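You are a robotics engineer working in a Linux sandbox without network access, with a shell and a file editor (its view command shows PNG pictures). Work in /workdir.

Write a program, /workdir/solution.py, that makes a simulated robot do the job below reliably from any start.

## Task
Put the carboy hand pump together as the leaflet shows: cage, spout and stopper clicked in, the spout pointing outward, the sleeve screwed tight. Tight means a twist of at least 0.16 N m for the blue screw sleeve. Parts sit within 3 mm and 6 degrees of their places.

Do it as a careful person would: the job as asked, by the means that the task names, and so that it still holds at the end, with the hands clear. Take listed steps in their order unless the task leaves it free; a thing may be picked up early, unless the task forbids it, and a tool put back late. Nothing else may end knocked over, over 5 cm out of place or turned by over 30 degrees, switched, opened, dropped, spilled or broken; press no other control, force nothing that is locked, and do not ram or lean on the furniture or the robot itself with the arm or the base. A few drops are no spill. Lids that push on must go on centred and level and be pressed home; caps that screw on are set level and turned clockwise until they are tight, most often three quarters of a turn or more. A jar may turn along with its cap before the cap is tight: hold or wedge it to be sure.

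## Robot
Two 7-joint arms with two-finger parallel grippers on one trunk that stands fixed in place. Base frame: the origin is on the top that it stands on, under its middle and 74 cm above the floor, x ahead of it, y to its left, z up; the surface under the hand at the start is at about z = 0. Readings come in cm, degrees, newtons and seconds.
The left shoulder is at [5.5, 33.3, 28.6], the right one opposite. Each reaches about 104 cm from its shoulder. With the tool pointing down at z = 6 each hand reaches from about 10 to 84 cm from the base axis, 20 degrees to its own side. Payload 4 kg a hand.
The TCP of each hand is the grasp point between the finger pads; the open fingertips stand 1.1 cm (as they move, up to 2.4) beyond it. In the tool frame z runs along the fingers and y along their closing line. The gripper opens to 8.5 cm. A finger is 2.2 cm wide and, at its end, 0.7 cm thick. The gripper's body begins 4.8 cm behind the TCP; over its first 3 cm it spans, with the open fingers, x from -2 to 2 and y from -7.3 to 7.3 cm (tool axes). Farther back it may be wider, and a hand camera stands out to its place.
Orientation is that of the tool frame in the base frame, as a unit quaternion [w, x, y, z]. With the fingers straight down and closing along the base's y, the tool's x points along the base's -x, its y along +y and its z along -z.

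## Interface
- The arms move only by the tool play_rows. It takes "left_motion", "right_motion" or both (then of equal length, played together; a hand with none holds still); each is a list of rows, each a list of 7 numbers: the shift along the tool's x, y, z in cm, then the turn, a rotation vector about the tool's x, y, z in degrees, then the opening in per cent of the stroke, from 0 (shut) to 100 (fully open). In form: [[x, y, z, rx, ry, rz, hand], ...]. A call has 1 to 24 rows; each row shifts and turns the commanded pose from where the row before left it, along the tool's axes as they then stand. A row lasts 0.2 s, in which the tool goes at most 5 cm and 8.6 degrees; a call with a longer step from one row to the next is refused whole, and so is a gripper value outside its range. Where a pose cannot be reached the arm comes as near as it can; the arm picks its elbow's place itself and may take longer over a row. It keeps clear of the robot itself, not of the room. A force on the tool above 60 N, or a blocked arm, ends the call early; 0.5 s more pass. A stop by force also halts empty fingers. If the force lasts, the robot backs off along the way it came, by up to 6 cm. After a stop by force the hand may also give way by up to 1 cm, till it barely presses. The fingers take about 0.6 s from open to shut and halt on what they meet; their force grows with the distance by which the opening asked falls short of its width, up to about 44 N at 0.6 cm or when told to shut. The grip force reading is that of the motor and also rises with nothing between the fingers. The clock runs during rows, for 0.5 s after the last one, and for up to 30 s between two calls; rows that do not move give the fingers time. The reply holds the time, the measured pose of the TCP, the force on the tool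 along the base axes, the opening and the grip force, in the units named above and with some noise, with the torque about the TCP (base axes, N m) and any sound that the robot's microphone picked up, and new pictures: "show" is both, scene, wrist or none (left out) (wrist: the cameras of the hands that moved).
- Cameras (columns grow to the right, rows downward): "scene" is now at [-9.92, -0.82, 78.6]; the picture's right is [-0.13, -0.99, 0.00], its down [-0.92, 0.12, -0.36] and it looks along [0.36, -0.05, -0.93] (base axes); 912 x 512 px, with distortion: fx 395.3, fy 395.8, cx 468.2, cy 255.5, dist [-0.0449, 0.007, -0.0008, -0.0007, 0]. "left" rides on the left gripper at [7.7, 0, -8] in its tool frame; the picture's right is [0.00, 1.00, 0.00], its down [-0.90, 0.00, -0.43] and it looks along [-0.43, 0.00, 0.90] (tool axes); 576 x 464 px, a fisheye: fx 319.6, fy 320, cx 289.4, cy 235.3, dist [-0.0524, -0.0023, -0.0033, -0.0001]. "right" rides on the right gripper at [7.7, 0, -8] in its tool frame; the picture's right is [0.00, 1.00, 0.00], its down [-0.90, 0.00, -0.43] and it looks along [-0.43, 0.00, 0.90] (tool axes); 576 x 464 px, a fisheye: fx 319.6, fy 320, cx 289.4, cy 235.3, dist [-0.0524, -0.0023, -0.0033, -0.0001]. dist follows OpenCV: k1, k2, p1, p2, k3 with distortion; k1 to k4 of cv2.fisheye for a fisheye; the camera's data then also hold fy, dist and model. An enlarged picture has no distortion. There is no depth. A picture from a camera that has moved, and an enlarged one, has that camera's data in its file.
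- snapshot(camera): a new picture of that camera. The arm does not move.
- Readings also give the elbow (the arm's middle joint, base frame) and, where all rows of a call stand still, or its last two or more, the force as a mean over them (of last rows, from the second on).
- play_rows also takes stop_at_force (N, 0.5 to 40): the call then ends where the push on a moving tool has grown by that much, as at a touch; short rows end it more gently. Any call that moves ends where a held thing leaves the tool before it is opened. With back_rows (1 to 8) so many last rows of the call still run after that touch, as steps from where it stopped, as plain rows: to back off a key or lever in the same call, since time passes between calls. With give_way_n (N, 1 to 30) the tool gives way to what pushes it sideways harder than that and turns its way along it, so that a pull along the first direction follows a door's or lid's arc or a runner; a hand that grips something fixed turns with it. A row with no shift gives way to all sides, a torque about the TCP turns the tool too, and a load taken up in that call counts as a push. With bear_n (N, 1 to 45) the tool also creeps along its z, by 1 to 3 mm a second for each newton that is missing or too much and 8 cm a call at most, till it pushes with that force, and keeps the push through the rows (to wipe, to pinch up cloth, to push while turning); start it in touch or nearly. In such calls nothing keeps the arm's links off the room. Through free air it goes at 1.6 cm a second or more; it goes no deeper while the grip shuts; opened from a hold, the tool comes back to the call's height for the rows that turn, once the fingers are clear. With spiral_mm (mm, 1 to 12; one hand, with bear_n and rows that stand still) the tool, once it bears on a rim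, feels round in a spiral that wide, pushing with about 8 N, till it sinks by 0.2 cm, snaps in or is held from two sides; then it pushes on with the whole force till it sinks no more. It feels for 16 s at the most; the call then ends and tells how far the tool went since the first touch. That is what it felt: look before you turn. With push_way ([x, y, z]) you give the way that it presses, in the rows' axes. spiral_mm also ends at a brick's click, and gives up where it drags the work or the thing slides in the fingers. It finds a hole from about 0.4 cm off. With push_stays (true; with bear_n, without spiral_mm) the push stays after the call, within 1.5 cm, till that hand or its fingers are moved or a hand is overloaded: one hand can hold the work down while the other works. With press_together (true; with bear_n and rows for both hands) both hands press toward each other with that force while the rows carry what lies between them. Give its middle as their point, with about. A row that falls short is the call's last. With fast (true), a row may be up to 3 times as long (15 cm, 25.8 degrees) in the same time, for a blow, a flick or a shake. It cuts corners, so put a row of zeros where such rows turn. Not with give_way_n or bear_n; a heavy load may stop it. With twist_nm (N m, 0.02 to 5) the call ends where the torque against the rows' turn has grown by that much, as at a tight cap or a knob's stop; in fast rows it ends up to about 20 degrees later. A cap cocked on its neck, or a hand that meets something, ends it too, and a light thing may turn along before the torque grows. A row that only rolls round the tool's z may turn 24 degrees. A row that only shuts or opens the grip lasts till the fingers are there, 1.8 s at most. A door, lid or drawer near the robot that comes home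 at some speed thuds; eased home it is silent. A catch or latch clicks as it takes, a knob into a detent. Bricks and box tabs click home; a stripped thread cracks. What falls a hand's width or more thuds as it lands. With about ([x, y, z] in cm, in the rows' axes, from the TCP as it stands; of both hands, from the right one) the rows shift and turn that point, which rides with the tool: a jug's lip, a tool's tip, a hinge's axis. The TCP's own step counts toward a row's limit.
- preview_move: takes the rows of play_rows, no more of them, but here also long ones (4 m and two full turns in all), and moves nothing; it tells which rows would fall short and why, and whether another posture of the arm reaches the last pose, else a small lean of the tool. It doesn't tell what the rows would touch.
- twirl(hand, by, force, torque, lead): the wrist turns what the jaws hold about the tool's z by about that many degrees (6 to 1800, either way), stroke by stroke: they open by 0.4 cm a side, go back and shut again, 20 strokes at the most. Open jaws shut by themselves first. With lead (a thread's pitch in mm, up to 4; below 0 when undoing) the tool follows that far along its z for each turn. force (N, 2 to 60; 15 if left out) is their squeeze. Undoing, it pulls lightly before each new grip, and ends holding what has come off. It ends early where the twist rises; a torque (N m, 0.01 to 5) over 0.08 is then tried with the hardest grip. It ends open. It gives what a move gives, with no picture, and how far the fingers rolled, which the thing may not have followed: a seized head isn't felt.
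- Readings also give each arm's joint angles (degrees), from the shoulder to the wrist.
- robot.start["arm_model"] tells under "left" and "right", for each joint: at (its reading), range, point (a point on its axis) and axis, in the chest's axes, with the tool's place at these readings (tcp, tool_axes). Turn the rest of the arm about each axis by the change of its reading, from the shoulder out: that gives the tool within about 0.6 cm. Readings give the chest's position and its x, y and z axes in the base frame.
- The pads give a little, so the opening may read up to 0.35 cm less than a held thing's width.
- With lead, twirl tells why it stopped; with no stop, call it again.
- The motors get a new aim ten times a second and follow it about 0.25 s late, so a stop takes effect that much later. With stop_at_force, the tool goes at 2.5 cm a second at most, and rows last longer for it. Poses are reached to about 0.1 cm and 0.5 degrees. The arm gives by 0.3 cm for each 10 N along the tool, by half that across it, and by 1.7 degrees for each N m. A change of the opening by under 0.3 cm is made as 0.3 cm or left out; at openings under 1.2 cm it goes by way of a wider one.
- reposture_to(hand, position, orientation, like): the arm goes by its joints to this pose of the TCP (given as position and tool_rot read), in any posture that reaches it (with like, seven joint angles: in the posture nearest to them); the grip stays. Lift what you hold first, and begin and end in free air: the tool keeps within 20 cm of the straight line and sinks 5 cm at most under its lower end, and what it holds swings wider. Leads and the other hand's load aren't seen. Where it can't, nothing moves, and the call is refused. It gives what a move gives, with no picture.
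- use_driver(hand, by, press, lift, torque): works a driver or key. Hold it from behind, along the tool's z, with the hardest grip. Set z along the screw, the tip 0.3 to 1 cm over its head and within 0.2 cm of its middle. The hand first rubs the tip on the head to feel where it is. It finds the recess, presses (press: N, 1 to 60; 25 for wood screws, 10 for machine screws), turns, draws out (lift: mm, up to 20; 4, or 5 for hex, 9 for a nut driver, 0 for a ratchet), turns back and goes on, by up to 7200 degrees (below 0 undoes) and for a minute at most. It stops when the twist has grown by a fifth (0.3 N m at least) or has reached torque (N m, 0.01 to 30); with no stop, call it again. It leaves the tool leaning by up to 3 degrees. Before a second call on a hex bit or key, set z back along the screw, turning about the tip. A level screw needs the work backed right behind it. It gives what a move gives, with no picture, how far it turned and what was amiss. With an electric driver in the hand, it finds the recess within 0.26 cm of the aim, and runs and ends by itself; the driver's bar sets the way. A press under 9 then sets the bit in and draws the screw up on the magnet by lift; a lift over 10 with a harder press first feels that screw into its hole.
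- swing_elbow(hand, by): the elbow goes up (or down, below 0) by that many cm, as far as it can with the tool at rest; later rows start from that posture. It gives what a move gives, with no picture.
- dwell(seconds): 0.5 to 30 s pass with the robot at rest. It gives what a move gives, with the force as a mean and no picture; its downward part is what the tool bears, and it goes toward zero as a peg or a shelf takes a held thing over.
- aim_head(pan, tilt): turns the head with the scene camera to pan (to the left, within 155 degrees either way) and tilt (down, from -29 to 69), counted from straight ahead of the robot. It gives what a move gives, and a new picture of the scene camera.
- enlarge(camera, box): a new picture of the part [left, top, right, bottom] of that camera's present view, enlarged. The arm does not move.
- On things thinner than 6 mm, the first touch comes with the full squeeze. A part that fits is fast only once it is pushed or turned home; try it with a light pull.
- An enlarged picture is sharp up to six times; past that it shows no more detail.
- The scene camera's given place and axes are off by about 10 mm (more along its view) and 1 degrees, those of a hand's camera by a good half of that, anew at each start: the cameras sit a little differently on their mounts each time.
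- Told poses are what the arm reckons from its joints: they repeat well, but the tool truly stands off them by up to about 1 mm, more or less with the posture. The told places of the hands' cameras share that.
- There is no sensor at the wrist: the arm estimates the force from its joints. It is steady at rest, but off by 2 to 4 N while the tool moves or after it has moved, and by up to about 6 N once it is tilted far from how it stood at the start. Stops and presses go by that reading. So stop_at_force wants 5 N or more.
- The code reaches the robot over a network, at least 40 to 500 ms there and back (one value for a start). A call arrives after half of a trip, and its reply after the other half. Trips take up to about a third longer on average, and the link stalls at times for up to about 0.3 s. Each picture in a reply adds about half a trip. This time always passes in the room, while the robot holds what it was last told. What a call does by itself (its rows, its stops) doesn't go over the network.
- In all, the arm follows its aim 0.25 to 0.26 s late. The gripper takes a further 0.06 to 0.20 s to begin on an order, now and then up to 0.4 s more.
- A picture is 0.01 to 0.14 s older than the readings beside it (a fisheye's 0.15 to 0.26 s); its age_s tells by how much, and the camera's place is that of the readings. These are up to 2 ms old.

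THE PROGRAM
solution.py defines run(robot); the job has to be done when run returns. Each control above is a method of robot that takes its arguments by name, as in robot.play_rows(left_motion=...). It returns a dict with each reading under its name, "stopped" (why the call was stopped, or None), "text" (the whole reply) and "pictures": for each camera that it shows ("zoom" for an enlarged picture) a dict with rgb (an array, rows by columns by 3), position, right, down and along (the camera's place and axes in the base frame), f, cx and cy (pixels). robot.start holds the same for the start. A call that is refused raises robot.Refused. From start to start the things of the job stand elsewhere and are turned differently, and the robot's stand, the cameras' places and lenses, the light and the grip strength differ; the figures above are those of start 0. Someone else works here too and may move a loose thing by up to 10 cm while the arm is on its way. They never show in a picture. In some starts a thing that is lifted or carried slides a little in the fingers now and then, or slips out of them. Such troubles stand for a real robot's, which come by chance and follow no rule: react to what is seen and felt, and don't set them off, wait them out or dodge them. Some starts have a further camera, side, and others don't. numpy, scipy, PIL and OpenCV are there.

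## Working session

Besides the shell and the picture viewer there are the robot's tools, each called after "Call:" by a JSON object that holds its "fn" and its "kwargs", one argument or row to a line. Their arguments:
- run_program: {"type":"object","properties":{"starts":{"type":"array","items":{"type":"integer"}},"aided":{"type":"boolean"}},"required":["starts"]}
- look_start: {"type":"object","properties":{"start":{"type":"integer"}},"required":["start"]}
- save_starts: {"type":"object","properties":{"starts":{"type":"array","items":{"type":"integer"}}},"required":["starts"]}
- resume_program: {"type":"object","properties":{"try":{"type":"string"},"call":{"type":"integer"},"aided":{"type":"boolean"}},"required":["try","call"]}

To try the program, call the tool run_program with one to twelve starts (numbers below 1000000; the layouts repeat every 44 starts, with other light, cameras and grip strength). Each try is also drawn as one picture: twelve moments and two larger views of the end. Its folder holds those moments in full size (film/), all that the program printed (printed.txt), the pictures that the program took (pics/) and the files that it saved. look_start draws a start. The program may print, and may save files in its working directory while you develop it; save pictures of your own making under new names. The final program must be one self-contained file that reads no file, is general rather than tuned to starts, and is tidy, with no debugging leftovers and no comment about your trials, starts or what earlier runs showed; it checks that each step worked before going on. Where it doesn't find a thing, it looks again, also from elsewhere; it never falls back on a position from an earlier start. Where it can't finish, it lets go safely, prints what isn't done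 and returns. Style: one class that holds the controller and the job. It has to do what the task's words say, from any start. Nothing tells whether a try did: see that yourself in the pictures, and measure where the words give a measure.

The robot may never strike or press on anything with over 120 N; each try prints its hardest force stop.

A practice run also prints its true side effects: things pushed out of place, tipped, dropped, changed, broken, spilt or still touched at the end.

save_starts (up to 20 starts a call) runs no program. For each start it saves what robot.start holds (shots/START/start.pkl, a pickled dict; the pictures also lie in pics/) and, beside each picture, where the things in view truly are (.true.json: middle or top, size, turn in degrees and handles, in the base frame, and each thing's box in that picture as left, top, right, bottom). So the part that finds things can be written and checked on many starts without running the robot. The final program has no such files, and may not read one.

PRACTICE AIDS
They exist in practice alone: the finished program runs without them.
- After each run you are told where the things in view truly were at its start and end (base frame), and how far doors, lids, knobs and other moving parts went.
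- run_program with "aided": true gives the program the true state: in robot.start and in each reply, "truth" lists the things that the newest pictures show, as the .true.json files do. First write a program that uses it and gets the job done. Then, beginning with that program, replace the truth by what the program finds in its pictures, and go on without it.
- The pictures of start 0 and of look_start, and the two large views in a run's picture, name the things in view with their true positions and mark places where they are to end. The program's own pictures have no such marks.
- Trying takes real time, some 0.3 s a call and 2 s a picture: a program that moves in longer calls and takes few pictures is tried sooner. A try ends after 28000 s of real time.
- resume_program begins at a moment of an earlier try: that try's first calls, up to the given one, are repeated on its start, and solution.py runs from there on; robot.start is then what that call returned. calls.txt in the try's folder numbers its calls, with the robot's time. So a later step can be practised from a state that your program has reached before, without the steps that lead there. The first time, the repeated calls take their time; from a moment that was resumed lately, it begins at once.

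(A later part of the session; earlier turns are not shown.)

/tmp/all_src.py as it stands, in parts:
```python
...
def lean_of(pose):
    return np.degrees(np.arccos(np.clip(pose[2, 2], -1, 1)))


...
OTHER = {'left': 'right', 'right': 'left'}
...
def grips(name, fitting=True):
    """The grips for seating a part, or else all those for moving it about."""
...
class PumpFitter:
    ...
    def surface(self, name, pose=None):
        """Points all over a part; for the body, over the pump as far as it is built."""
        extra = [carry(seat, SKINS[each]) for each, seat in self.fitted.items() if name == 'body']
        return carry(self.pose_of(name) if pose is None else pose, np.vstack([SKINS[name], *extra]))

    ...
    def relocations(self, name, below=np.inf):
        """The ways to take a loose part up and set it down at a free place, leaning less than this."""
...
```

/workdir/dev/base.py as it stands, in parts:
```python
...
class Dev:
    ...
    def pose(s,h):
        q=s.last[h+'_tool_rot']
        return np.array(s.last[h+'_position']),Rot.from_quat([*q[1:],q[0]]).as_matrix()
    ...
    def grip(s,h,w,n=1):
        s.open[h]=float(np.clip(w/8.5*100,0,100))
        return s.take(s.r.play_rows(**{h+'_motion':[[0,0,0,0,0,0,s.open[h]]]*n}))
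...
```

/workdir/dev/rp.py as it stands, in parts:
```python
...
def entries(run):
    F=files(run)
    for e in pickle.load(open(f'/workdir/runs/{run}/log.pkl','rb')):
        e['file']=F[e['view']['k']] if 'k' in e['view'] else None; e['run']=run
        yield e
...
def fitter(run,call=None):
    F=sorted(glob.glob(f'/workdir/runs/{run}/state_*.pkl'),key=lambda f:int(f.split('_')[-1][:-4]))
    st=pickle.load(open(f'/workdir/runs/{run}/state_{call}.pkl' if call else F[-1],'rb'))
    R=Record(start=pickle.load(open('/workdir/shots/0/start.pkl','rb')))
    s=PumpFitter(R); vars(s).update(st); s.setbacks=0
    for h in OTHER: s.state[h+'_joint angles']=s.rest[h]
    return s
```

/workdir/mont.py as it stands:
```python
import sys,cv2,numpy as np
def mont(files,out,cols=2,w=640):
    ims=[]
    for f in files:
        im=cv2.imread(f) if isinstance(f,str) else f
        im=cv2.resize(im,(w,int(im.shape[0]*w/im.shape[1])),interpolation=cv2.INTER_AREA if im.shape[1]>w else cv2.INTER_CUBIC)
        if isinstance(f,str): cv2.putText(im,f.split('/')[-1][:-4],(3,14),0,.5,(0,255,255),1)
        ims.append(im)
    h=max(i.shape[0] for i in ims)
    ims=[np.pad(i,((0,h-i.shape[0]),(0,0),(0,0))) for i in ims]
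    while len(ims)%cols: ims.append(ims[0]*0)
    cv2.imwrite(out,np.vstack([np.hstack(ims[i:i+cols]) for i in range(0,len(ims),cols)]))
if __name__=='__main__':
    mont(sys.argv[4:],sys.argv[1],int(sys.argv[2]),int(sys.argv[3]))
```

```bash
cd /workdir; W=170 ./lg 030_start5 86 125 zzz; echo; W=170 ./lg 030_start11 425 836 'route|unseen' | grep -v -E "glide|leaflet" | head -120
```

```text
[93] see#45 l valve 50 [23.41 11.9 0.42] yaw 0 lean 0 q 0.88 share 0.77 sc 10.0 err [0.01 -0. 0.02] tilt 0/0
[94] see#46 r stopper 26 [29.17 -35.28 1.2] yaw -23 lean 90 q 0.90 share 0.72 sc 6.4 err [0.08 -0.03 -0.] tilt 90/90
[94] STEP valve
[94] PLAN valve 36 ('right', 'cost 1.0 pitch 15', ([-0.14, 0. , 3.85]), None, None) 0.9s
[94] PICK valve right open 2.5 pitch 15 lean 15
[94] route left [27.99 32.86 35.99] [0 -13 0 108 0 85 50] 2 0.0s
[97] route right [23.38 11.84 8.28] [60 35 0 107 -24 33 -100] 2 0.1s
[102] see#47 r valve 1 [23.5 11.87 0.5] yaw 0 lean 0 q 0.95 share 0.92 sc 12.6 err [0.1 -0.03 0.1] tilt 0/0
[104] glide right STOP off [0.04 -0.04 2.55] F [-1.3 -1.4 1.5] w 2.47
[104] PRINT valve: the right hand did not get through
[104] SETBACK
[110] STEP valve
[110] route right [24.21 10.54 11.41] [59 31 0 107 -22 37 -101] 2 0.0s
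[113] see#48 r valve 1 [23.53 11.85 0.53] yaw 0 lean 0 q 0.94 share 0.89 sc 12.3 err [0.13 -0.05 0.13] tilt 0/0
[113] see#48 r valve 50 [23.51 11.88 0.47] yaw 0 lean 0 q 0.94 share 0.92 sc 12.1 err [0.11 -0.02 0.07] tilt 0/0
[113] PLAN valve 36 ('right', 'cost 1.4 pitch 0', ([-0. , 0. , 3.8]), None, None) 0.9s
[113] PICK valve right open 2.5 pitch 0 lean 0
[114] route right [23.4 11.89 8.33] [69 38 0 97 0 45 -99] 2 0.0s
[116] see#49 r valve 1 [23.5 11.85 0.54] yaw 0 lean 0 q 0.95 share 0.89 sc 13.0 err [0.1 -0.05 0.14] tilt 0/0
[121] held#50 valve w 1.22 (([-0.04, -0.01, 0. , 0.05, -0.05, -0.]), 'q 0.97', 'err [-0.02 0.03 0.17] tilt 0/2')
[121] route right [23.59 -16.66 13.56] [43 8 0 137 0 35 -74] 2 0.1s
[124] see#51 r body 1 [23.71 -16.72 0.02] yaw 14 lean 0 q 0.83 share 0.74 sc 53.9 err [0.11 0.08 0.02 0.54]

[427] see#105 r body 1 [30.04 2.73 0.1] yaw -124 lean 0 q 0.81 share 0.80 sc 67.8 err [0.01 0.08 0.1 0.35]
[437] see#106 r body 1 [29.99 2.78 0.01] yaw 86 lean 0 q 0.82 share 0.76 sc 72.7 err [0.02 -0. 0.01 0.34]
[437] see#106 r body 24 [29.99 2.78 0.01] yaw 86 lean 0 q 0.82 share 0.62 sc 72.4 err [0.02 -0. 0.01 0.34]
[437] MOVED [-0.05 0.06 -0.12 0.11 -0.08 0.11]
[437] PLAN stopper 44 ('right', 'cost 5.7 pitch 60', ([-2.23, 0. , 2.24]), None, 5) 1.0s
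[437] PICK stopper right open 2.9 pitch 60 lean 30
[443] see#107 r stopper 1 [21.67 -24.87 1.21] yaw 67 lean 90 q 0.88 share 0.89 sc 6.0 err [0.04 0.06 0.01] tilt 90/90
[448] held#108 stopper w 1.6 (([0.04, 0.03, -0.04, -0.03, -0.23, 0.05]), 'q 0.80', 'err [0.08 0.05 0.02] tilt 90/90')
[451] reposture_to {'hand': 'right', 'position': [30.666271685223162, -3.996484590545383, 10.859456472970827], 'orientation': [-0.2621428564599227, 0.7360494519528581, -0
[451] PRINT stopper: the right arm was stopped: stopped (right hand): the held thing left the tool; the commanded pose is now the measured one
[451] SETBACK
[457] STEP stopper
[465] see#111 l stopper 26 [24.25 4.18 0.79] yaw 70 lean 90 q 0.87 share 0.68 sc 6.0 err [-0.04 0.03 -0.01] tilt 90/90
[466] see#112 l stopper 26 [73.6 -64.37 0.79] yaw 127 lean 77 q 0.61 share 0.27 sc 3.0 err [48.11 -69.07 0.22] tilt 77/90
[473] see#113 l stopper 1 [24.29 4.17 0.78] yaw 72 lean 90 q 0.86 share 0.83 sc 6.0 err [-0.01 0.02 -0.02] tilt 90/90
[473] see#113 l stopper 26 [24.28 4.17 0.79] yaw 71 lean 90 q 0.86 share 0.82 sc 6.0 err [-0.01 0.02 -0.01] tilt 90/90
[473] PLAN stopper 0 None 0.0s
[473] PLAN stopper 0 None 0.0s
[473] PLAN stopper 0 None 0.0s
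[473] PLAN stopper 0 None 0.0s
[473] PICK stopper right open 2.5 pitch 90 lean 15
[483] see#114 r stopper 1 [24.24 4.25 0.82] yaw 71 lean 90 q 0.88 share 0.88 sc 4.8 err [-0.04 0.1 0.02] tilt 90/90
[488] held#115 stopper w 1.21 (([0. , 0. , -0. , 0.06, 0. , -0.06]), 'q 1.00', 'err [-0.03 0.11 0.04] tilt 90/92')
[490] held#116 stopper w 1.21 (([0.01, -0.01, 0.12, 0.13, 0. , -0.06]), 'q 0.75', 'err [0.03 0.1 -0.08] tilt 90/92')
[496] see#117 r stopper 1 [21.92 5.24 0.8] yaw 91 lean 90 q 0.90 share 0.83 sc 4.9 err [0.01 0.14 0.] tilt 90/90
[496] see#117 r stopper 26 [21.92 5.24 0.8] yaw 91 lean 90 q 0.90 share 0.82 sc 4.9 err [0.01 0.14 0.] tilt 90/90
[496] PUT [22. 5. 0.8] 90
[496] PLAN stopper 3 None 39.6s
[496] PLAN stopper 0 None 0.0s
[496] PLAN stopper 0 None 0.0s
[496] PLAN stopper 0 None 0.0s
[496] PICK stopper right open 2.9 pitch 75 lean 15
[499] see#118 r stopper 1 [21.92 5.13 0.71] yaw -91 lean 90 q 0.91 share 0.76 sc 6.4 err [0.02 0.03 -0.09] tilt 90/90
[504] held#119 stopper w 1.56 (([-0.07, -0.01, -0.01, -0. , -0.19, -0.01]), 'q 0.94', 'err [-0.02 -0.02 -0.12] tilt 90/90')
[506] held#120 stopper w 1.56 (([-0.02, -0.03, 0.01, -0.01, -0.23, -0.03]), 'q 0.93', 'err [-0.07 -0.1 -0.12] tilt 90/90')
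[512] see#121 r stopper 1 [22.12 5.14 0.69] yaw -90 lean 90 q 0.94 share 0.75 sc 6.9 err [-0.08 0.04 -0.11] tilt 90/90
[512] see#121 r stopper 26 [22.12 5.14 0.69] yaw -90 lean 90 q 0.94 share 0.72 sc 6.9 err [-0.08 0.04 -0.11] tilt 90/90
[512] see#121 r stopper 1 [22.13 6.73 -0.15] yaw -0 lean 0 q 0.68 share 0.63 sc 2.8 err [-0.07 0.63 0.05] tilt 0/90
[512] PUT [22. 5. 0.8] 90
[512] PLAN stopper 4 None 53.9s
[512] PLAN stopper 0 None 0.0s
[512] PLAN stopper 0 None 0.0s
[512] PLAN stopper 0 None 0.0s
[512] PICK stopper right open 2.9 pitch 75 lean 15
[515] see#122 r stopper 1 [22.12 5.04 0.69] yaw -90 lean 90 q 0.95 share 0.79 sc 6.7 err [-0.08 -0.06 -0.11] tilt 90/90
[520] held#123 stopper w 1.6 (([-0. , 0.04, 0. , -0. , -0.35, -0.01]), 'q 0.84', 'err [0.02 -0.13 -0.13] tilt 90/90')
[522] held#124 stopper w 1.6 (([-0.01, -0.04, -0.03, -0.01, -0.21, -0.03]), 'q 0.83', 'err [-0.02 -0.13 -0.12] tilt 91/90')
[528] see#125 r stopper 1 [22.18 5.29 0.7] yaw -91 lean 90 q 0.94 share 0.72 sc 6.8 err [-0.01 0.09 -0.1] tilt 90/90
[528] see#125 r stopper 26 [22.18 5.29 0.7] yaw -91 lean 90 q 0.94 share 0.72 sc 6.8 err [-0.01 0.09 -0.1] tilt 90/90
[528] see#125 r stopper 1 [22.2 6.89 -0.12] yaw -0 lean 0 q 0.71 share 0.63 sc 3.0 err [0. 0.69 0.08] tilt 0/90
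[528] PUT [22. 5. 0.8] 90
[528] PLAN stopper 5 None 69.4s
[528] PLAN stopper 0 None 0.0s
[528] PLAN stopper 0 None 0.0s
[528] PLAN stopper 0 None 0.0s
[528] PICK stopper right open 2.9 pitch 75 lean 15
[531] see#126 r stopper 1 [22.2 5.21 0.7] yaw -91 lean 90 q 0.94 share 0.77 sc 6.7 err [0.01 0.01 -0.1] tilt 90/90
[536] held#127 stopper w 1.56 (([-0.03, -0.02, -0.01, -0. , -0.37, -0.02]), 'q 0.89', 'err [0. -0.02 -0.02] tilt 90/90')
[538] held#128 stopper w 1.56 (([0.01, -0.05, -0.01, -0.01, -0.25, -0.02]), 'q 0.89', 'err [0.01 -0.14 -0.09] tilt 90/89')
[544] see#129 r stopper 1 [22.06 5.11 0.72] yaw -90 lean 90 q 0.93 share 0.79 sc 6.8 err [-0.03 0.01 -0.08] tilt 90/90
[544] see#129 r stopper 26 [22.06 5.11 0.72] yaw -90 lean 90 q 0.93 share 0.77 sc 6.8 err [-0.03 0.01 -0.08] tilt 90/90
[544] see#129 r stopper 1 [22.08 6.71 -0.14] yaw -0 lean 0 q 0.69 share 0.66 sc 3.0 err [-0.02 0.61 0.06] tilt 0/90
[544] PUT [22. 5. 0.8] 90
[544] PLAN stopper 4 None 45.0s
[544] PLAN stopper 0 None 0.0s
[544] PLAN stopper 0 None 0.0s
[544] PLAN stopper 0 None 0.0s
[544] PICK stopper right open 2.9 pitch 75 lean 15
[547] see#130 r stopper 1 [22.09 5.07 0.7] yaw -90 lean 90 q 0.94 share 0.74 sc 6.9 err [-0.01 -0.03 -0.11] tilt 90/90
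[552] held#131 stopper w 1.56 (([-0.06, -0.03, 0.01, -0.01, -0.3 , -0.03]), 'q 0.89', 'err [-0.02 -0.11 -0.11] tilt 90/90')
[554] held#132 stopper w 1.56 (([0.01, -0. , 0.01, -0.01, -0.16, -0.03]), 'q 0.90', 'err [-0. -0.04 -0.02] tilt 90/90')
[560] see#133 r stopper 1 [21.89 5.14 0.74] yaw -91 lean 90 q 0.95 share 0.75 sc 6.7 err [-0. 0.04 -0.06] tilt 90/90
[560] see#133 r stopper 26 [21.89 5.14 0.74] yaw -91 lean 90 q 0.95 share 0.73 sc 6.8 err [-0. 0.04 -0.06] tilt 90/90
[560] see#133 r stopper 1 [21.91 6.72 -0.12] yaw 0 lean 0 q 0.68 share 0.61 sc 2.5 err [0.01 0.62 0.08] tilt 0/90
[560] PUT [22. 5. 0.8] 90
[560] PLAN stopper 4 None 49.6s
[560] PLAN stopper 0 None 0.0s
[560] PLAN stopper 0 None 0.0s
[560] PLAN stopper 0 None 0.0s
[560] PICK stopper right open 2.9 pitch 75 lean 15
[563] see#134 r stopper 1 [21.9 5.09 0.72] yaw -90 lean 90 q 0.94 share 0.73 sc 6.7 err [0.01 -0.01 -0.08] tilt 90/90
[568] held#135 stopper w 1.6 (([-0.03, 0.01, -0.02, -0.01, -0.37, -0.05]), 'q 0.84', 'err [0. -0.1 -0.1] tilt 90/90')
[570] held#136 stopper w 1.6 (([-0.01, 0.01, -0.02, -0.01, -0.22, -0.05]), 'q 0.84', 'err [-0.07 -0.11 -0.1] tilt 90/90')
[576] see#137 r stopper 1 [22.48 5.13 0.69] yaw -90 lean 90 q 0.94 share 0.72 sc 6.8 err [-0.02 0.03 -0.11] tilt 90/90
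[576] see#137 r stopper 26 [22.48 5.13 0.69] yaw -90 lean 90 q 0.94 share 0.72 sc 6.8 err [-0.02 0.03 -0.11] tilt 90/90
[576] see#137 r stopper 1 [22.47 6.56 -0.39] yaw 174 lean 2 q 0.80 share 0.62 sc 3.9 err [-0.02 0.49 -0.19] tilt 2/90
[576] PUT [22. 5. 0.8] 90
[576] PRINT stopper: the stopper cannot be taken up
[576] SETBACK
[582] STEP stopper
[590] see#140 l body 24 [29.97 2.7 0.] yaw 86 lean 0 q 0.80 share 0.69 sc 86.9 err [-0. -0.09 0. 0.31]
[591] see#141 r body 24 [30.04 2.91 0.] yaw 86 lean 0 q 0.83 share 0.76 sc 68.8 err [0.07 0.12 0. 0.12]
[592] see#142 l stopper 26 [22.46 5.07 0.78] yaw 91 lean 90 q 0.90 share 0.65 sc 6.1 err [-0.04 -0.03 -0.02] tilt 90/90
[593] see#143 l stopper 26 [66.32 -64.67 0.8] yaw -9 lean 90 q 0.54 share 0.32 sc 1.8 err [44.81 -70.87 -0.] tilt 90/90
[600] see#144 l stopper 1 [22.5 5.08 0.77] yaw 90 lean 90 q 0.86 share 0.73 sc 5.8 err [-0. -0.02 -0.03] tilt 90/90
[600] see#144 l stopper 26 [22.49 5.08 0.78] yaw 90 lean 90 q 0.86 share 0.73 sc 5.8 err [-0.01 -0.02 -0.02] tilt 90/90
[600] see#144 l stopper 1 [22.95 5.81 -0.07] yaw 11 lean 33 q 0.67 share 0.45 sc 2.7 err [-0.01 0.02 -0.03] tilt 33/90
[600] PLAN stopper 4 None 59.6s
[600] PLAN stopper 0 None 0.0s
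[600] PLAN stopper 0 None 0.0s
[600] PLAN stopper 0 None 0.0s
[600] PICK stopper left open 3.3 pitch 90 lean 15
[605] see#147 l stopper 26 [24.18 0.02 0.75] yaw -77 lean 90 q 0.90 share 0.77 sc 6.2 err [0.04 -0.11 -0.05] tilt 90/90
[605] PRINT stopper: the stopper has moved
[605] SETBACK
[611] STEP stopper
[615] see#148 l stopper 1 [24.15 0.07 0.75] yaw -79 lean 90 q 0.77 share 0.78 sc 4.5 err [0. -0.06 -0.05] tilt 90/90
[615] see#148 l stopper 26 [24.13 0.07 0.79] yaw 105 lean 90 q 0.77 share 0.77 sc 4.4 err [-0.02 -0.06 -0.01] tilt 90/90
[615] PLAN stopper 0 None 0.0s
[615] PLAN stopper 0 None 0.0s
[615] PLAN stopper 0 None 0.0s
[615] PLAN stopper 0 None 0.0s
[615] PICK stopper left open 2.5 pitch 90 lean 15
[618] see#149 l stopper 1 [24.17 0.09 0.82] yaw 109 lean 90 q 0.90 share 0.89 sc 5.0 err [0.03 -0.04 0.02] tilt 90/90
[623] held#150 stopper w 1.21 (([-0.04, -0. , 0.02, 0.04, 0. , -0.02]), 'q 1.00', 'err [0.09 0.03 0.03] tilt 90/91')
[624] reposture_to {'hand': 'left', 'position': [21.068293549683194, -0.0774175495880608, 8.59582564679811], 'orientation': [0.12453146390407897, -0.2570285677455554, 0.9
[624] PRINT stopper: the left arm was stopped: stopped (left hand): the held thing left the tool; the commanded pose is now the measured one
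[624] SETBACK
[630] STEP stopper
[637] see#153 l stopper 26 [20.92 2.66 1.92] yaw 0 lean 180 q 0.74 share 0.51 sc 4.0 err [-0.08 -0.04 -0.08] tilt 180/180
```

```bash
cd /workdir; cat dev/x_drop.py; for r in 15 22 23 24 13 7 8 16 20 21 25; do echo == $r; grep -n -E "DROP|PUT|PRINT|PICK spout|PLAN spout" runs/029_start$r/log.txt | awk '/DROP spout/{p=1} p' | sed 's/array//g; s/np.float64//g; s/  */ /g' | cut -d: -f2- | cut -c1-110 | uniq -f1 | head -14; done
```

```text
LIMIT=7500; TRIES=7
class Trial(Debug):
    def carry_to_pump(s,hand):
        if not hasattr(s,'drops'):
            s.rng=np.random.default_rng(int(abs(s.poses['body'][:2,3]).sum()*1000)); s.drops={'spout',*s.rng.choice(['cage','sleeve','stopper','top','valve'],2,replace=False)}
        name=s.held[hand].name
        if name in s.drops:
            s.drops.remove(name); way=(s.poses['body']-s.tcp(hand))[:3,3]*[1,1,0]*s.rng.uniform(.2,.75)
            s.rise(hand,5); s.glide(hand,shift(*way)@s.tcp(hand),stop_at_force=10)
            s.set_jaws(hand,s.width(hand)+1); s.set_jaws(hand,0); s.say('DROPPED',name,s.tcp(hand)[:3,3])
            raise Setback('test drop')
        return super().carry_to_pump(hand)
== 15
== 22
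== 23
== 24
== 13
== 7
== 8
== 16
== 20
== 21
== 25
```

```bash
cd /workdir; for r in 15 22 23 24 13 7 8 16 20 21 25; do echo == $r; grep -E "DROP|PUT|PRINT|PICK spout|PLAN spout.*cost" runs/029_start$r/log.txt | awk '/DROPPED spout/{p=1} p' | sed 's/array//g; s/np.float64//g; s/  */ /g' | cut -c1-100 | uniq -f1 | grep -v "test drop" | head -10; done
```

```text
== 15
[481] DROPPED spout [ 24.91 -26.64 18.52]
[514] PRINT spout: the spout cannot be taken up
[626] PRINT Not done: spout, stopper.
== 22
[521] DROPPED spout [30.36 -9.47 18.47]
[548] PRINT spout: the spout cannot be taken up
[661] PRINT Not done: spout, stopper.
== 23
[434] DROPPED spout [ 28.17 -30.62 18.57]
[474] PRINT spout: the spout cannot be taken up
[515] PICK spout right open 2.5 pitch 60 lean 33
[538] PUT [ 28.25 -37.14 0.51] 0
[538] PICK spout right open 2.5 pitch 60 lean 31
[544] PRINT spout: the spout has moved
[555] PRINT spout: the spout cannot be taken up
[622] PRINT Not done: spout, stopper.
== 24
[486] DROPPED spout [ 27.34 -16.43 18.46]
[512] PRINT spout: the spout cannot be taken up
[628] PRINT Not done: spout, stopper.
== 13
[510] DROPPED spout [ 26.99 -17.05 18.56]
[564] PUT [ 29. -28. 1.2] 90
[564] PRINT spout: the spout cannot be taken up
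[603] PICK spout right open 1.8 pitch 90 lean 22
[624] PUT [ 42.81 -35.97 1.02] 93
[624] PICK spout right open 2.5 pitch 60 lean 33
[632] PRINT spout: the spout cannot be set down as planned
[650] PRINT spout: the spout is not where it was
[686] PICK spout right open 2.5 pitch 105 lean 12
[705] PUT [ 24.1 -52.77 1.02] 93
== 7
[428] DROPPED spout [57.1 -5.12 18.54]
[478] PICK spout right open 2.5 pitch 90 lean 13
[497] PUT [ 48.81 -13.97 1.02] 93
[497] PICK spout right open 2.5 pitch 60 lean 33
[524] PRINT spout: the spout is not where it was
[599] PUT [66. -3. 1.2] 90
[626] PUT [66. -2. 0.4] 0
[709] PRINT spout: the spout cannot be taken up
[738] PUT [66. -2. 0.4] 0
[841] PRINT spout: the spout cannot be taken up
== 8
[491] DROPPED spout [ 27.71 -23.03 18.52]
[524] PICK spout right open 2.5 pitch 75 lean 18
[546] PUT [ 14.81 -22.03 1.02] 93
[546] PICK spout right open 2.5 pitch 60 lean 33
[584] PRINT spout: the spout is not where it was
[641] PUT [ 27. -22. 0.8] 90
[641] PICK spout right open 2.5 pitch 60 lean 33
[682] PRINT spout: the spout is not where it was
[752] PRINT spout: the spout cannot be taken up
[812] PRINT Not done: spout, stopper.
== 16
[459] DROPPED spout [28.24 -5.72 18.51]
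[492] PICK spout right open 2.5 pitch 105 lean 2
[512] PUT [ 48.81 -21.97 1.02] 93
[512] PICK spout right open 2.5 pitch 60 lean 33
[521] PRINT spout: the spout cannot be set down as planned
[550] PRINT spout: the spout is not where it was
[589] PICK spout right open 2.5 pitch 60 lean 53
[618] PUT [ 22.81 -33.97 1.02] 93
[618] PICK spout right open 2.5 pitch 60 lean 33
[631] PRINT spout: the spout cannot be set down as planned
== 20
[541] DROPPED spout [ 26.3 -11.52 18.57]
[579] PICK spout right open 1.8 pitch 60 lean 33
[608] PRINT spout: the spout is not where it was
[651] PICK spout right open 2.5 pitch 60 lean 33
[671] PUT [ 28.49 -26.25 0.53] 0
[671] PLAN spout 59 ('right', 'cost 1.4 pitch 15', ([0.14, 0. , 6.85]), None, 4) 0.1s
[671] PICK spout right open 2.5 pitch 15 lean 15
[793] PRINT The pump is put together.
== 21
[518] DROPPED spout [ 26.68 -24.34 18.52]
[549] PICK spout right open 2.5 pitch 90 lean 14
[570] PUT [ 44.81 -43.97 1.02] 93
[570] PICK spout right open 2.5 pitch 60 lean 33
[605] PRINT spout: the spout is not where it was
[648] PLAN spout 60 ('right', 'cost 3.7 pitch 15', ([-0.14, 0. , 6.85]), None, 4) 0.7s
[648] PICK spout right open 2.5 pitch 15 lean 10
[775] PRINT The pump is put together.
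== 25
[555] DROPPED spout [ 23.28 -19.32 18.5 ]
[589] PICK spout left open 2.5 pitch 90 lean 13
[614] PUT [ 29.23 -10.1 1.02] 93
[614] PICK spout right open 2.5 pitch 60 lean 33
[642] PUT [ 27.28 -34.94 0.52] 0
[642] PLAN spout 38 ('right', 'cost 1.9 pitch 0', ([-0. , 0. , 6.8]), None, 4) 0.1s
[642] PICK spout right open 2.5 pitch 0 lean 0
[656] PRINT spout: the spout is not where it was
[707] PICK spout right open 1.8 pitch 60 lean 25
[740] PRINT spout: the spout is not where it was
```

```bash
cd /workdir; W=150 ./lg 029_start21 570 606 'route|unseen|PLAN'; echo; W=150 ./lg 029_start8 546 585 'route|unseen|PLAN'; echo; W=150 ./lg 029_start25 614 657 'route|unseen|PLAN';  echo; W=150 ./lg 029_start16 512 522 'unseen|PLAN'; cat dev/show.py
```

```text
[570] see#158 r spout 1 [44.81 -44.04 0.97] yaw 0 lean 93 q 0.88 share 0.78 sc 18.7 err [-0.04 4.06 1.37 0.23]
[570] see#158 r spout 72 [44.81 -44.04 0.97] yaw 0 lean 93 q 0.88 share 0.78 sc 18.6 err [-0.04 4.06 1.37 0.23]
[570] PUT [44.81 -43.97 1.02] 93
[570] PICK spout right open 2.5 pitch 60 lean 33
[574] see#159 r spout 1 [44.81 -44.03 0.98] yaw 0 lean 93 q 0.88 share 0.80 sc 19.3 err [-0.04 4.07 1.38 0.05]
[579] held#160 spout w 1.2 (([-0.03, 0.01, -0.02, -0.07, 0.19, 0.14]), 'q 0.72', 'err [-0.06 4.07 1.38 -0.12]')
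[584] held#161 spout w 1.2 (([0.01, -0.03, -0.02, -0.02, 0.09, -0.03]), 'q 0.86', 'err [0.01 -0.06 -0.06 -0.53]')
[586] glide right off [0. 0.03 0.05] F [-0.6 2.2 3.1] w 1.2
[587] glide right off [-0.02 0.05 0.08] F [0.1 2.5 6.7] w 1.2
[605] PRINT spout: the spout is not where it was
[605] SETBACK

[546] see#145 r spout 1 [14.87 -22.03 0.95] yaw 1 lean 93 q 0.86 share 0.80 sc 18.7 err [0.12 -3.98 1.35 -0.3]
[546] see#145 r spout 72 [14.87 -22.03 0.95] yaw 1 lean 93 q 0.86 share 0.79 sc 18.7 err [0.12 -3.98 1.35 -0.3]
[546] PUT [14.81 -22.03 1.02] 93
[546] PICK spout right open 2.5 pitch 60 lean 33
[549] see#146 r spout 1 [14.85 -22.05 0.95] yaw 1 lean 93 q 0.87 share 0.68 sc 18.7 err [0.1 -4. 1.35 -0.3]
[554] held#147 spout w 1.2 (([-0.02, -0.03, -0.02, 0.01, 0.03, -0.08]), 'q 0.81', 'err [0.06 -4.02 1.35 -0.21]')
[563] held#148 spout w 1.2 (([0.01, -0.01, -0.02, -0.13, -0.07, 0.]), 'q 0.74', 'err [0.03 -0.05 -0.01 0.06]')
[565] glide right STOP off [-0.03 0. 0.47] F [-0.4 0.9 2.6] w 1.2
[566] play_rows {'bear_n': 9, 'spiral_mm': 5} ['stopped in row 2 (right hand): it sank and bears again, or is held from two sides; the commanded pose 
[566] bear right 9 {'spiral_mm': 5} moved [0. 0.02 -1.67] F [-0.6 1.1 3.3] other [1.5 0.3 0.]
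[584] PRINT spout: the spout is not where it was
[584] SETBACK

[614] see#170 l spout 1 [29.25 -10.02 1.01] yaw 29 lean 93 q 0.80 share 0.75 sc 14.5 err [-1.99 3.61 1.41 -0.12]
[614] see#170 l spout 72 [29.25 -10.02 1.01] yaw 29 lean 93 q 0.80 share 0.75 sc 14.6 err [-1.99 3.61 1.41 -0.12]
[614] PUT [29.23 -10.1 1.02] 93
[614] PICK spout right open 2.5 pitch 60 lean 33
[623] see#171 r spout 1 [29.27 -9.95 1.] yaw 28 lean 93 q 0.87 share 0.79 sc 18.8 err [-1.97 3.67 1.4 -0.75]
[628] held#172 spout w 1.18 (([-0.02, 0.02, -0.07, 0.04, -0.15, 0.13]), 'q 0.79', 'err [-2. 3.62 1.39 -0.02]')
[636] held#173 spout w 1.18 (([0.01, 0.07, 0.03, -0.08, -0.39, 0.09]), 'q 0.86', 'err [-0.11 0.03 0.03 -0.1]')
[638] glide right off [-0.07 -0.05 0.02] F [0. 1.4 1.6] w 1.18
[639] glide right off [-0. -0.03 0.09] F [-1.8 3.1 6.] w 1.18
[642] see#174 r spout 72 [37.66 -34.5 0.5] yaw -176 lean 0 q 0.51 share 0.34 sc 0.3 err [11.71 4.25 1. 130.34]
[642] PUT [27.28 -34.94 0.52] 0
[642] PICK spout right open 2.5 pitch 0 lean 0
[656] PRINT spout: the spout is not where it was
[656] SETBACK

[512] see#158 r spout 1 [48.82 -21.98 0.99] yaw -0 lean 93 q 0.90 share 0.85 sc 20.9 err [-0.03 4.12 1.39 -0.2]
[512] see#158 r spout 72 [48.82 -21.98 0.99] yaw -0 lean 93 q 0.90 share 0.85 sc 20.8 err [-0.03 4.12 1.39 -0.2]
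[512] PUT [48.81 -21.97 1.02] 93
[512] PICK spout right open 2.5 pitch 60 lean 33
[513] route right [48.87 -26.51 6.99] [-14 42 0 108 -45 49 -41] 2 0.1s
[516] see#159 r spout 1 [48.86 -22.02 1.01] yaw -0 lean 93 q 0.91 share 0.85 sc 20.6 err [0.01 4.08 1.41 -0.4]
[521] held#160 spout w 1.21 (([-0.03, 0.03, -0.03, 0.08, 0.01, -0.07]), 'q 0.83', 'err [-0.01 4.1 1.42 -0.35]')
[521] PRINT spout: the spout cannot be set down as planned
[521] SETBACK
from rp import *
def show(run,ks,cols=4,size=400):
    E={}
    for e in entries(run): E.setdefault(e['view']['k'],[]).append(e)
    ims=[]; F=files(run)
    for k in ks:
        if k not in E or E[k][0]['kind']=='snap' and len(E[k])==1: im=cv2.imread(F[k])
        else:
            e=max(E[k],key=lambda e:(e['q'] or 0)-(e['kind']=='snap')); v=view_of(e)
            f=fit_edges(v,solids_of(e),e['pose'],[1e-3]*6,others=others_of(e),reach=.05)
            im=overlay(v,f,size*1.5/v.rgb.shape[0],f"{e['name']} {e['q'] or 0:.2f}")
        cv2.imwrite(f'/tmp/k{k}.png',im); ims.append(f'/tmp/k{k}.png')
    os.system(f'python3 /workdir/mont.py /tmp/m.png {cols} {size} '+' '.join(ims))
if __name__=='__main__': show(sys.argv[1],list(map(int,sys.argv[4:])),int(sys.argv[2]),int(sys.argv[3]))
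```

```bash
cd /workdir/dev; python3 show.py 029_start21 3 420 161 162 163; cp /tmp/m.png /tmp/a.png; python3 show.py 029_start8 3 420 148 149 150; cp /tmp/m.png /tmp/b.png; python3 show.py 029_start25 3 420 173 174 175; cp /tmp/m.png /tmp/c.png; python3 ../mont.py /tmp/m.png 1 1260 /tmp/a.png /tmp/b.png /tmp/c.png
```

```text
(no output)
```

View /tmp/m.png

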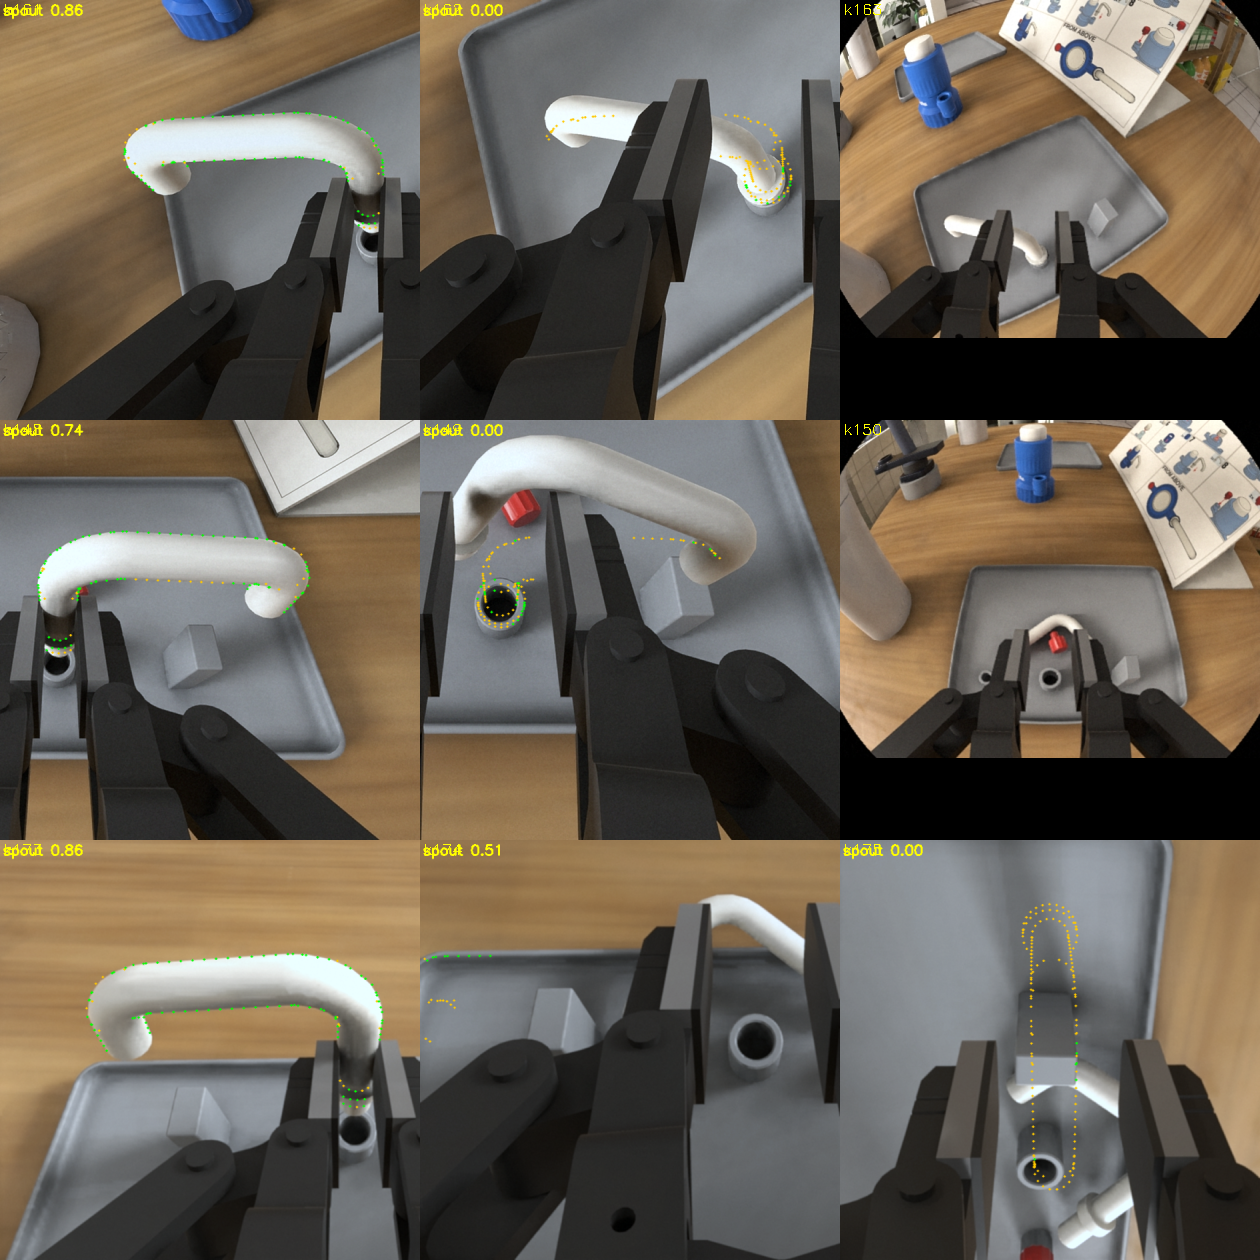

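```bash
cd /workdir; for r in 15:514 22:548 24:512 23:474 13:564 6:x; do s=${r%:*}; n=${r#*:}; [ $n = x ] && continue; echo == $s; W=130 ./lg 029_start$s $((n-25)) $n 'route|unseen|leaflet' | grep -E "see|PLAN" | tail -6; done; grep -n PRINT runs/029_start6/log.txt | head -3
```

```text
== 15
[496] see#134 r spout 72 [38.07 -37.92 1.12] yaw 23 lean 95 q 0.96 share 0.76 sc 22.7 err [1.67 -3.99 1.32 -10.29]
[497] see#135 r spout 72 [38.08 -37.94 1.07] yaw 23 lean 95 q 0.96 share 0.79 sc 22.6 err [1.68 -4.01 1.27 -10.16]
[498] see#136 r spout 72 [38.08 -37.92 1.1] yaw 23 lean 95 q 0.96 share 0.81 sc 22.9 err [1.68 -3.99 1.3 -10.14]
[499] see#137 r spout 72 [38.07 -37.9 1.14] yaw 23 lean 95 q 0.96 share 0.79 sc 23.1 err [1.67 -3.97 1.34 -10.18]
[514] see#146 r spout 1 [37.82 -37.73 1.38] yaw 22 lean 94 q 0.90 share 0.43 sc 21.4 err [1.42 -3.8 1.58 -10.33]
[514] PLAN spout 0 None 0.0s
== 22
[532] see#153 r spout 72 [44.91 -16.51 0.82] yaw -161 lean 94 q 0.96 share 0.66 sc 25.1 err [1.53 -3.83 1.42 10.58]
[533] see#154 r spout 72 [44.61 -16.56 1.41] yaw -160 lean 93 q 0.76 share 0.47 sc 14.9 err [1.24 -3.88 2.01 1.1]
[534] see#155 r spout 72 [44.9 -16.51 0.84] yaw -161 lean 94 q 0.95 share 0.67 sc 24.0 err [1.52 -3.83 1.44 10.64]
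[548] see#164 r spout 1 [44.8 -16.55 0.94] yaw -161 lean 94 q 0.79 share 0.69 sc 16.1 err [1.42 -3.88 1.54 10.07]
[548] see#164 r spout 72 [44.78 -16.5 1.06] yaw -161 lean 94 q 0.92 share 0.59 sc 21.1 err [1.4 -3.83 1.66 10.32]
[548] PLAN spout 0 None 0.0s
== 24
[498] see#120 r spout 72 [43.67 -18.61 2.92] yaw 48 lean 108 q 0.97 share 0.63 sc 24.8 err [3.04 -2.43 3.62 1.72]
[499] see#121 l spout 72 [43.81 -18.78 2.68] yaw 49 lean 107 q 0.96 share 0.70 sc 22.8 err [3.18 -2.6 3.38 1.06]
[512] see#129 r spout 1 [43.61 -18.7 2.75] yaw 49 lean 107 q 0.92 share 0.81 sc 21.7 err [2.98 -2.53 3.45 1.]
[512] see#129 r spout 72 [43.6 -18.67 2.83] yaw 50 lean 108 q 0.95 share 0.79 sc 22.8 err [2.97 -2.5 3.53 0.02]
[512] PLAN spout 0 None 0.0s
== 23
[455] see#117 r spout 72 [27.08 -29.42 1.39] yaw 25 lean 93 q 0.76 share 0.57 sc 16.2 err [-1.77 3.71 1.39 -0.01]
[464] see#126 l spout 72 [27. -29.75 1.42] yaw 25 lean 93 q 0.91 share 0.30 sc 23.0 err [-1.85 3.38 1.42 -0.11]
[465] see#127 l spout 72 [27. -29.75 1.42] yaw 25 lean 93 q 0.91 share 0.32 sc 22.8 err [-1.85 3.38 1.42 -0.15]
[474] see#130 r spout 1 [27.04 -29.47 1.41] yaw 25 lean 93 q 0.93 share 0.57 sc 20.9 err [-1.81 3.66 1.41 -0.07]
[474] see#130 r spout 72 [27.05 -29.47 1.42] yaw 25 lean 93 q 0.94 share 0.46 sc 21.9 err [-1.79 3.66 1.42 0.07]
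[474] PLAN spout 0 None 0.0s
== 13
[544] PLAN spout 0 None 0.0s
[544] PLAN stopper 15 ('right', 'cost 8.1 pitch 60', ([-2.23, 0. , 2.24]), ([0., 0., 150.]), 5) 40.8s
[549] see#129 r stopper 1 [30.77 -23.68 1.2] yaw 175 lean 90 q 0.89 share 0.90 sc 5.8 err [-0.03 0.01 -0.] tilt 90/90
[564] see#132 r stopper 1 [28.98 -29.38 1.25] yaw 1 lean 90 q 0.87 share 0.86 sc 5.1 err [-0.02 -0.08 0.05] tilt 90/90
[564] see#132 r stopper 26 [28.98 -29.38 1.25] yaw 1 lean 90 q 0.87 share 0.86 sc 5.1 err [-0.02 -0.08 0.05] tilt 90/90
[564] PLAN spout 0 None 0.0s
57:[105] PRINT valve: test drop
70:[127] PRINT valve: the valve cannot be taken up
102:[175] PRINT valve: the valve cannot be taken up
```

```bash
cd /workdir/dev; i=0; for a in "029_start15 3 420 134" "029_start22 3 420 153" "029_start24 3 420 120" "029_start23 3 420 117" "029_start13 3 420 128" "029_start6 3 420 $(grep -B6 'PRINT valve: the valve cannot' ../runs/029_start6/log.txt | grep -o 'see#[0-9]*' | head -1 | cut -c5-)"; do python3 show.py $a; k=${a##* }; cp /tmp/k$k.png /tmp/q$i.png; i=$((i+1)); done; python3 ../mont.py /tmp/m.png 3 420 /tmp/q[0-5].png
```

```text
(no output)
```

View /tmp/m.png

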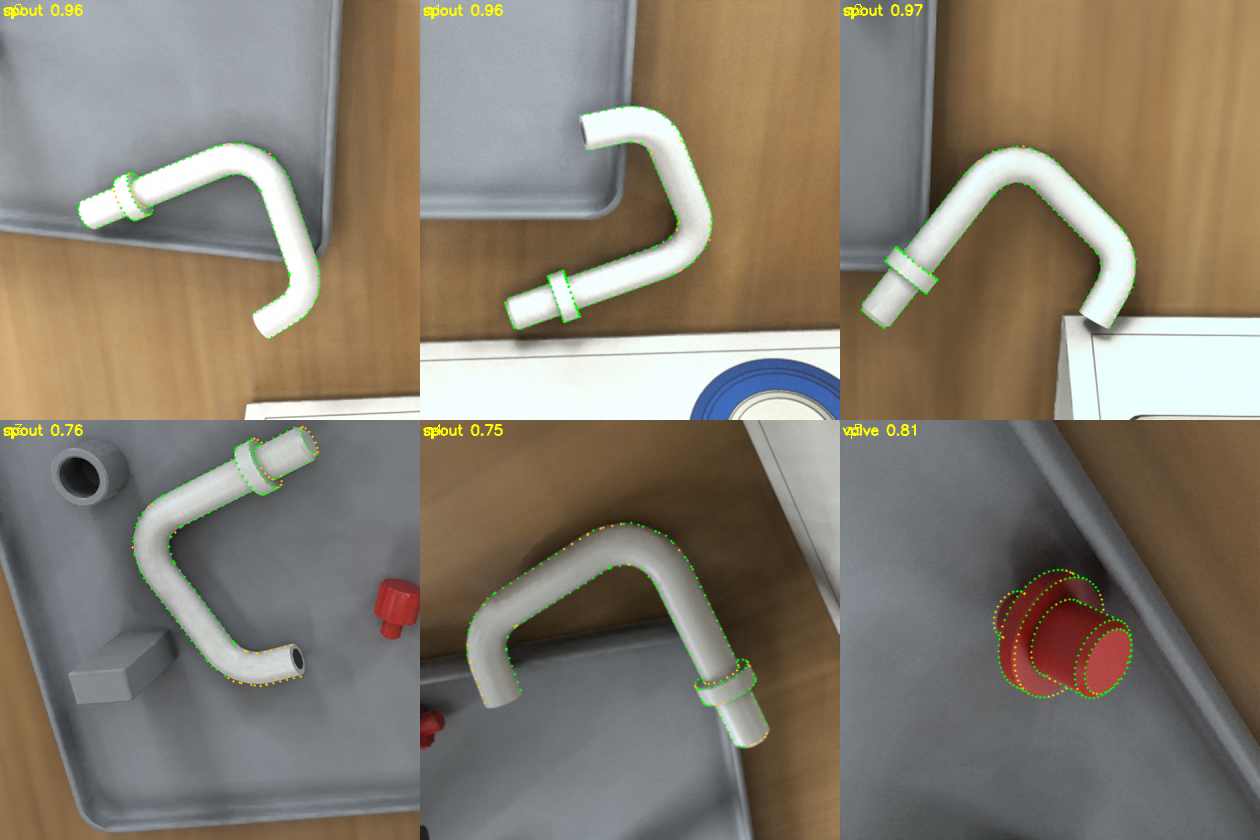

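```bash
cd /workdir/dev; cat > t26.py <<'E'
from rp import *
import time
CASES={'a':('029_start15',134,'spout'),'b':('029_start22',153,'spout'),'c':('029_start24',120,'spout'),'d':('029_start23',130,'spout'),'e':('029_start13',128,'spout'),'f':('029_start6',None,'valve'),'g':('029_start21',158,'spout')}
def load(c):
    run,k,name=CASES[c]
    E=[e for e in entries(run) if e['kind']=='see' and e['name']==name and e['q'] and (e['view']['k']==k if k else 110<e['n']<128)]
    e=max(E,key=lambda e:e['q'])
    calls=sorted(int(f.split('_')[-1][:-4]) for f in glob.glob(f'/workdir/runs/{run}/state_*.pkl'))
    s=fitter(run,[n for n in calls if n>e['n']][0]); s.poses[name]=e['pose']; s.held={h:None for h in OTHER}
    return s,name
if __name__=='__main__':
  for c in sys.argv[1]:
    s,name=load(c); t=time.time(); P=s.poses[name]
    print('==',c,name,P[:3,3],'lean',round(lean_of(P)),'x-axis z',P[2,0].round(2),'lowest',s.surface(name)[:,2].min().round(2))
    picks=s.picks(name,False); print(len(grips(name,False)),'grips',len(picks),'picks',[(p.hand[0],round(p.cost,1),p.grip.pose[:3,3].round(1)) for p in picks[:3]],round(time.time()-t,1))
    R=list(s.relocations(name)); print(len(R),'relocs',round(time.time()-t,1))
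E
python3 t26.py abcdefg; grep -n "def grounded" -A32 ../src/c_geom.py; grep -n "def fingertip" -A28 ../src/*.py
```

```text
== a spout [ 38.07 -37.92   1.12] lean 95 x-axis z 0.22 lowest 0.02
298 grips 0 picks [] 2.5
0 relocs 2.6
== b spout [ 44.91 -16.51   0.82] lean 94 x-axis z 0.22 lowest -0.2
298 grips 0 picks [] 0.2
0 relocs 0.4
== c spout [ 43.67 -18.61   2.92] lean 108 x-axis z -0.04 lowest -0.13
298 grips 0 picks [] 0.2
0 relocs 0.5
== d spout [ 27.05 -29.47   1.42] lean 93 x-axis z 0.0 lowest 0.4
298 grips 0 picks [] 0.1
0 relocs 0.3
== e spout [ 40.48 -28.14   3.17] lean 112 x-axis z 0.11 lowest -0.07
298 grips 0 picks [] 0.3
0 relocs 0.5
== f valve [27.04 21.4   0.69] lean 51 x-axis z -0.78 lowest 0.4
146 grips 0 picks [] 2.5
0 relocs 4.7
== g spout [ 44.81 -44.04   0.97] lean 93 x-axis z -0.0 lowest -0.06
298 grips 26 picks [('r', np.float64(2.4), array([0. , 2. , 4.6])), ('r', np.float64(2.4), array([0. , 2. , 4.6])), ('r', np.float64(2.8), array([0. , 1.9, 4.1]))] 0.2
61 relocs 1.0
287:def grounded(name, turn):
288-    """The pose of a part turned like this on a level at z = 0, its middle over the origin."""
289-    points = carry(turn, SKINS[name])
290-    in_stand = .1 if name == 'spout' and turn[2, 2] > .99 else 0
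291-    return shift(*-(points.min(0) + points.max(0))[:2] / 2, in_stand - points[:, 2].min()) @ turn
292-
293-
294-def resting_poses(name):
295-    """The ways in which a part may stand or lie over the origin."""
296-    poses = []
297-    for rest in PARTS[name].rests:
298-        same_all_round = name not in ('body', 'spout') and abs(rest[2, 2]) > .99
299-        poses += [spin(z=yaw) @ grounded(name, rest) for yaw in range(0, 1 if same_all_round else 360, 15)]
300-    return poses
301-
302-
303-TABLE = np.stack([*np.meshgrid(np.arange(0, 100, .5), np.arange(-70, 70, .5), indexing='ij'), np.zeros((200, 280))], -1)
304-
305-
306-def from_above(views, images, height):
307-    """The images, one for each view, laid onto the level at this height; the nearest views count most."""
308-    total, weight = 0, 1e-6
309-    for view, image in zip(views, images):
310-        pixels, nearness = project(view, TABLE + [0, 0, height]), (45 / norm(TABLE - view.eye[:3, 3], axis=2)) ** 8
311-        total += sample(image * view.valid, pixels) * nearness
312-        weight += sample(view.valid, pixels) * nearness
313-    return np.float32(total / weight)
314-
315-
316-def match_outline(layers, yaws):
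317-    """The pose on the table at which all layers' points cover their maps best, and the evidence there."""
318-    best = -np.inf, None
319-    for yaw in yaws:
../src/c_geom.py:1:def fingertip(width):
../src/c_geom.py-2-    """How far the fingertips stand beyond the TCP at this opening."""
../src/c_geom.py-3-    return np.sqrt(5.715 ** 2 - (width / 2 - .6) ** 2) - 3.315
../src/c_geom.py-4-
../src/c_geom.py-5-
../src/c_geom.py-6-def gripper_boxes(width):
../src/c_geom.py-7-    """The gripper as boxes in the tool frame: low corners and high corners."""
../src/c_geom.py-8-    half, tip = width / 2, fingertip(width)
../src/c_geom.py-9-    finger = [(-1.1, half, tip - .6, 1.1, half + .75, tip), (-1.1, half, tip - 3.75, 1.1, half + 1.4, tip - .6),
../src/c_geom.py-10-              (-1.9, half + .3, tip - 6, 1.9, half + 3.2, tip - 3.5), (-1.9, 0, -9, 1.9, 6.6 + width / 10, -4.8)]
../src/c_geom.py-11-    boxes = finger + [(x0, -y1, z0, x1, -y0, z1) for x0, y0, z0, x1, y1, z1 in finger]
../src/c_geom.py-12-    boxes += [(-5.9, -4.4, -13, 4, 4.4, -8), (2, -2, -14, 10.6, 2, -7.5), (-4, -5, -18, 8.3, 5, -13)]
../src/c_geom.py-13-    boxes = np.array(boxes)
../src/c_geom.py-14-    return boxes[:, :3], boxes[:, 3:]
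../src/c_geom.py-15-
../src/c_geom.py-16-
../src/c_geom.py-17-def circle(radius, z, count):
../src/c_geom.py-18-    """Points round the z axis, and the tangent at each."""
../src/c_geom.py-19-    angle = np.arange(count) * 2 * np.pi / count
../src/c_geom.py-20-    cos, sin = np.cos(angle), np.sin(angle)
../src/c_geom.py-21-    return np.c_[radius * cos, radius * sin, np.full(count, z)], np.c_[-sin, cos, np.zeros(count)]
../src/c_geom.py-22-
../src/c_geom.py-23-
../src/c_geom.py-24-def skin(solids, spacing=.5):
../src/c_geom.py-25-    """Points all over the outside of the solids."""
../src/c_geom.py-26-    points = []
../src/c_geom.py-27-    for solid in solids:
../src/c_geom.py-28-        for low, high in zip(solid.outline, solid.outline[1:]):
../src/c_geom.py-29-            for radius, z in np.linspace(low, high, int(norm(high - low) / spacing) + 2):
```

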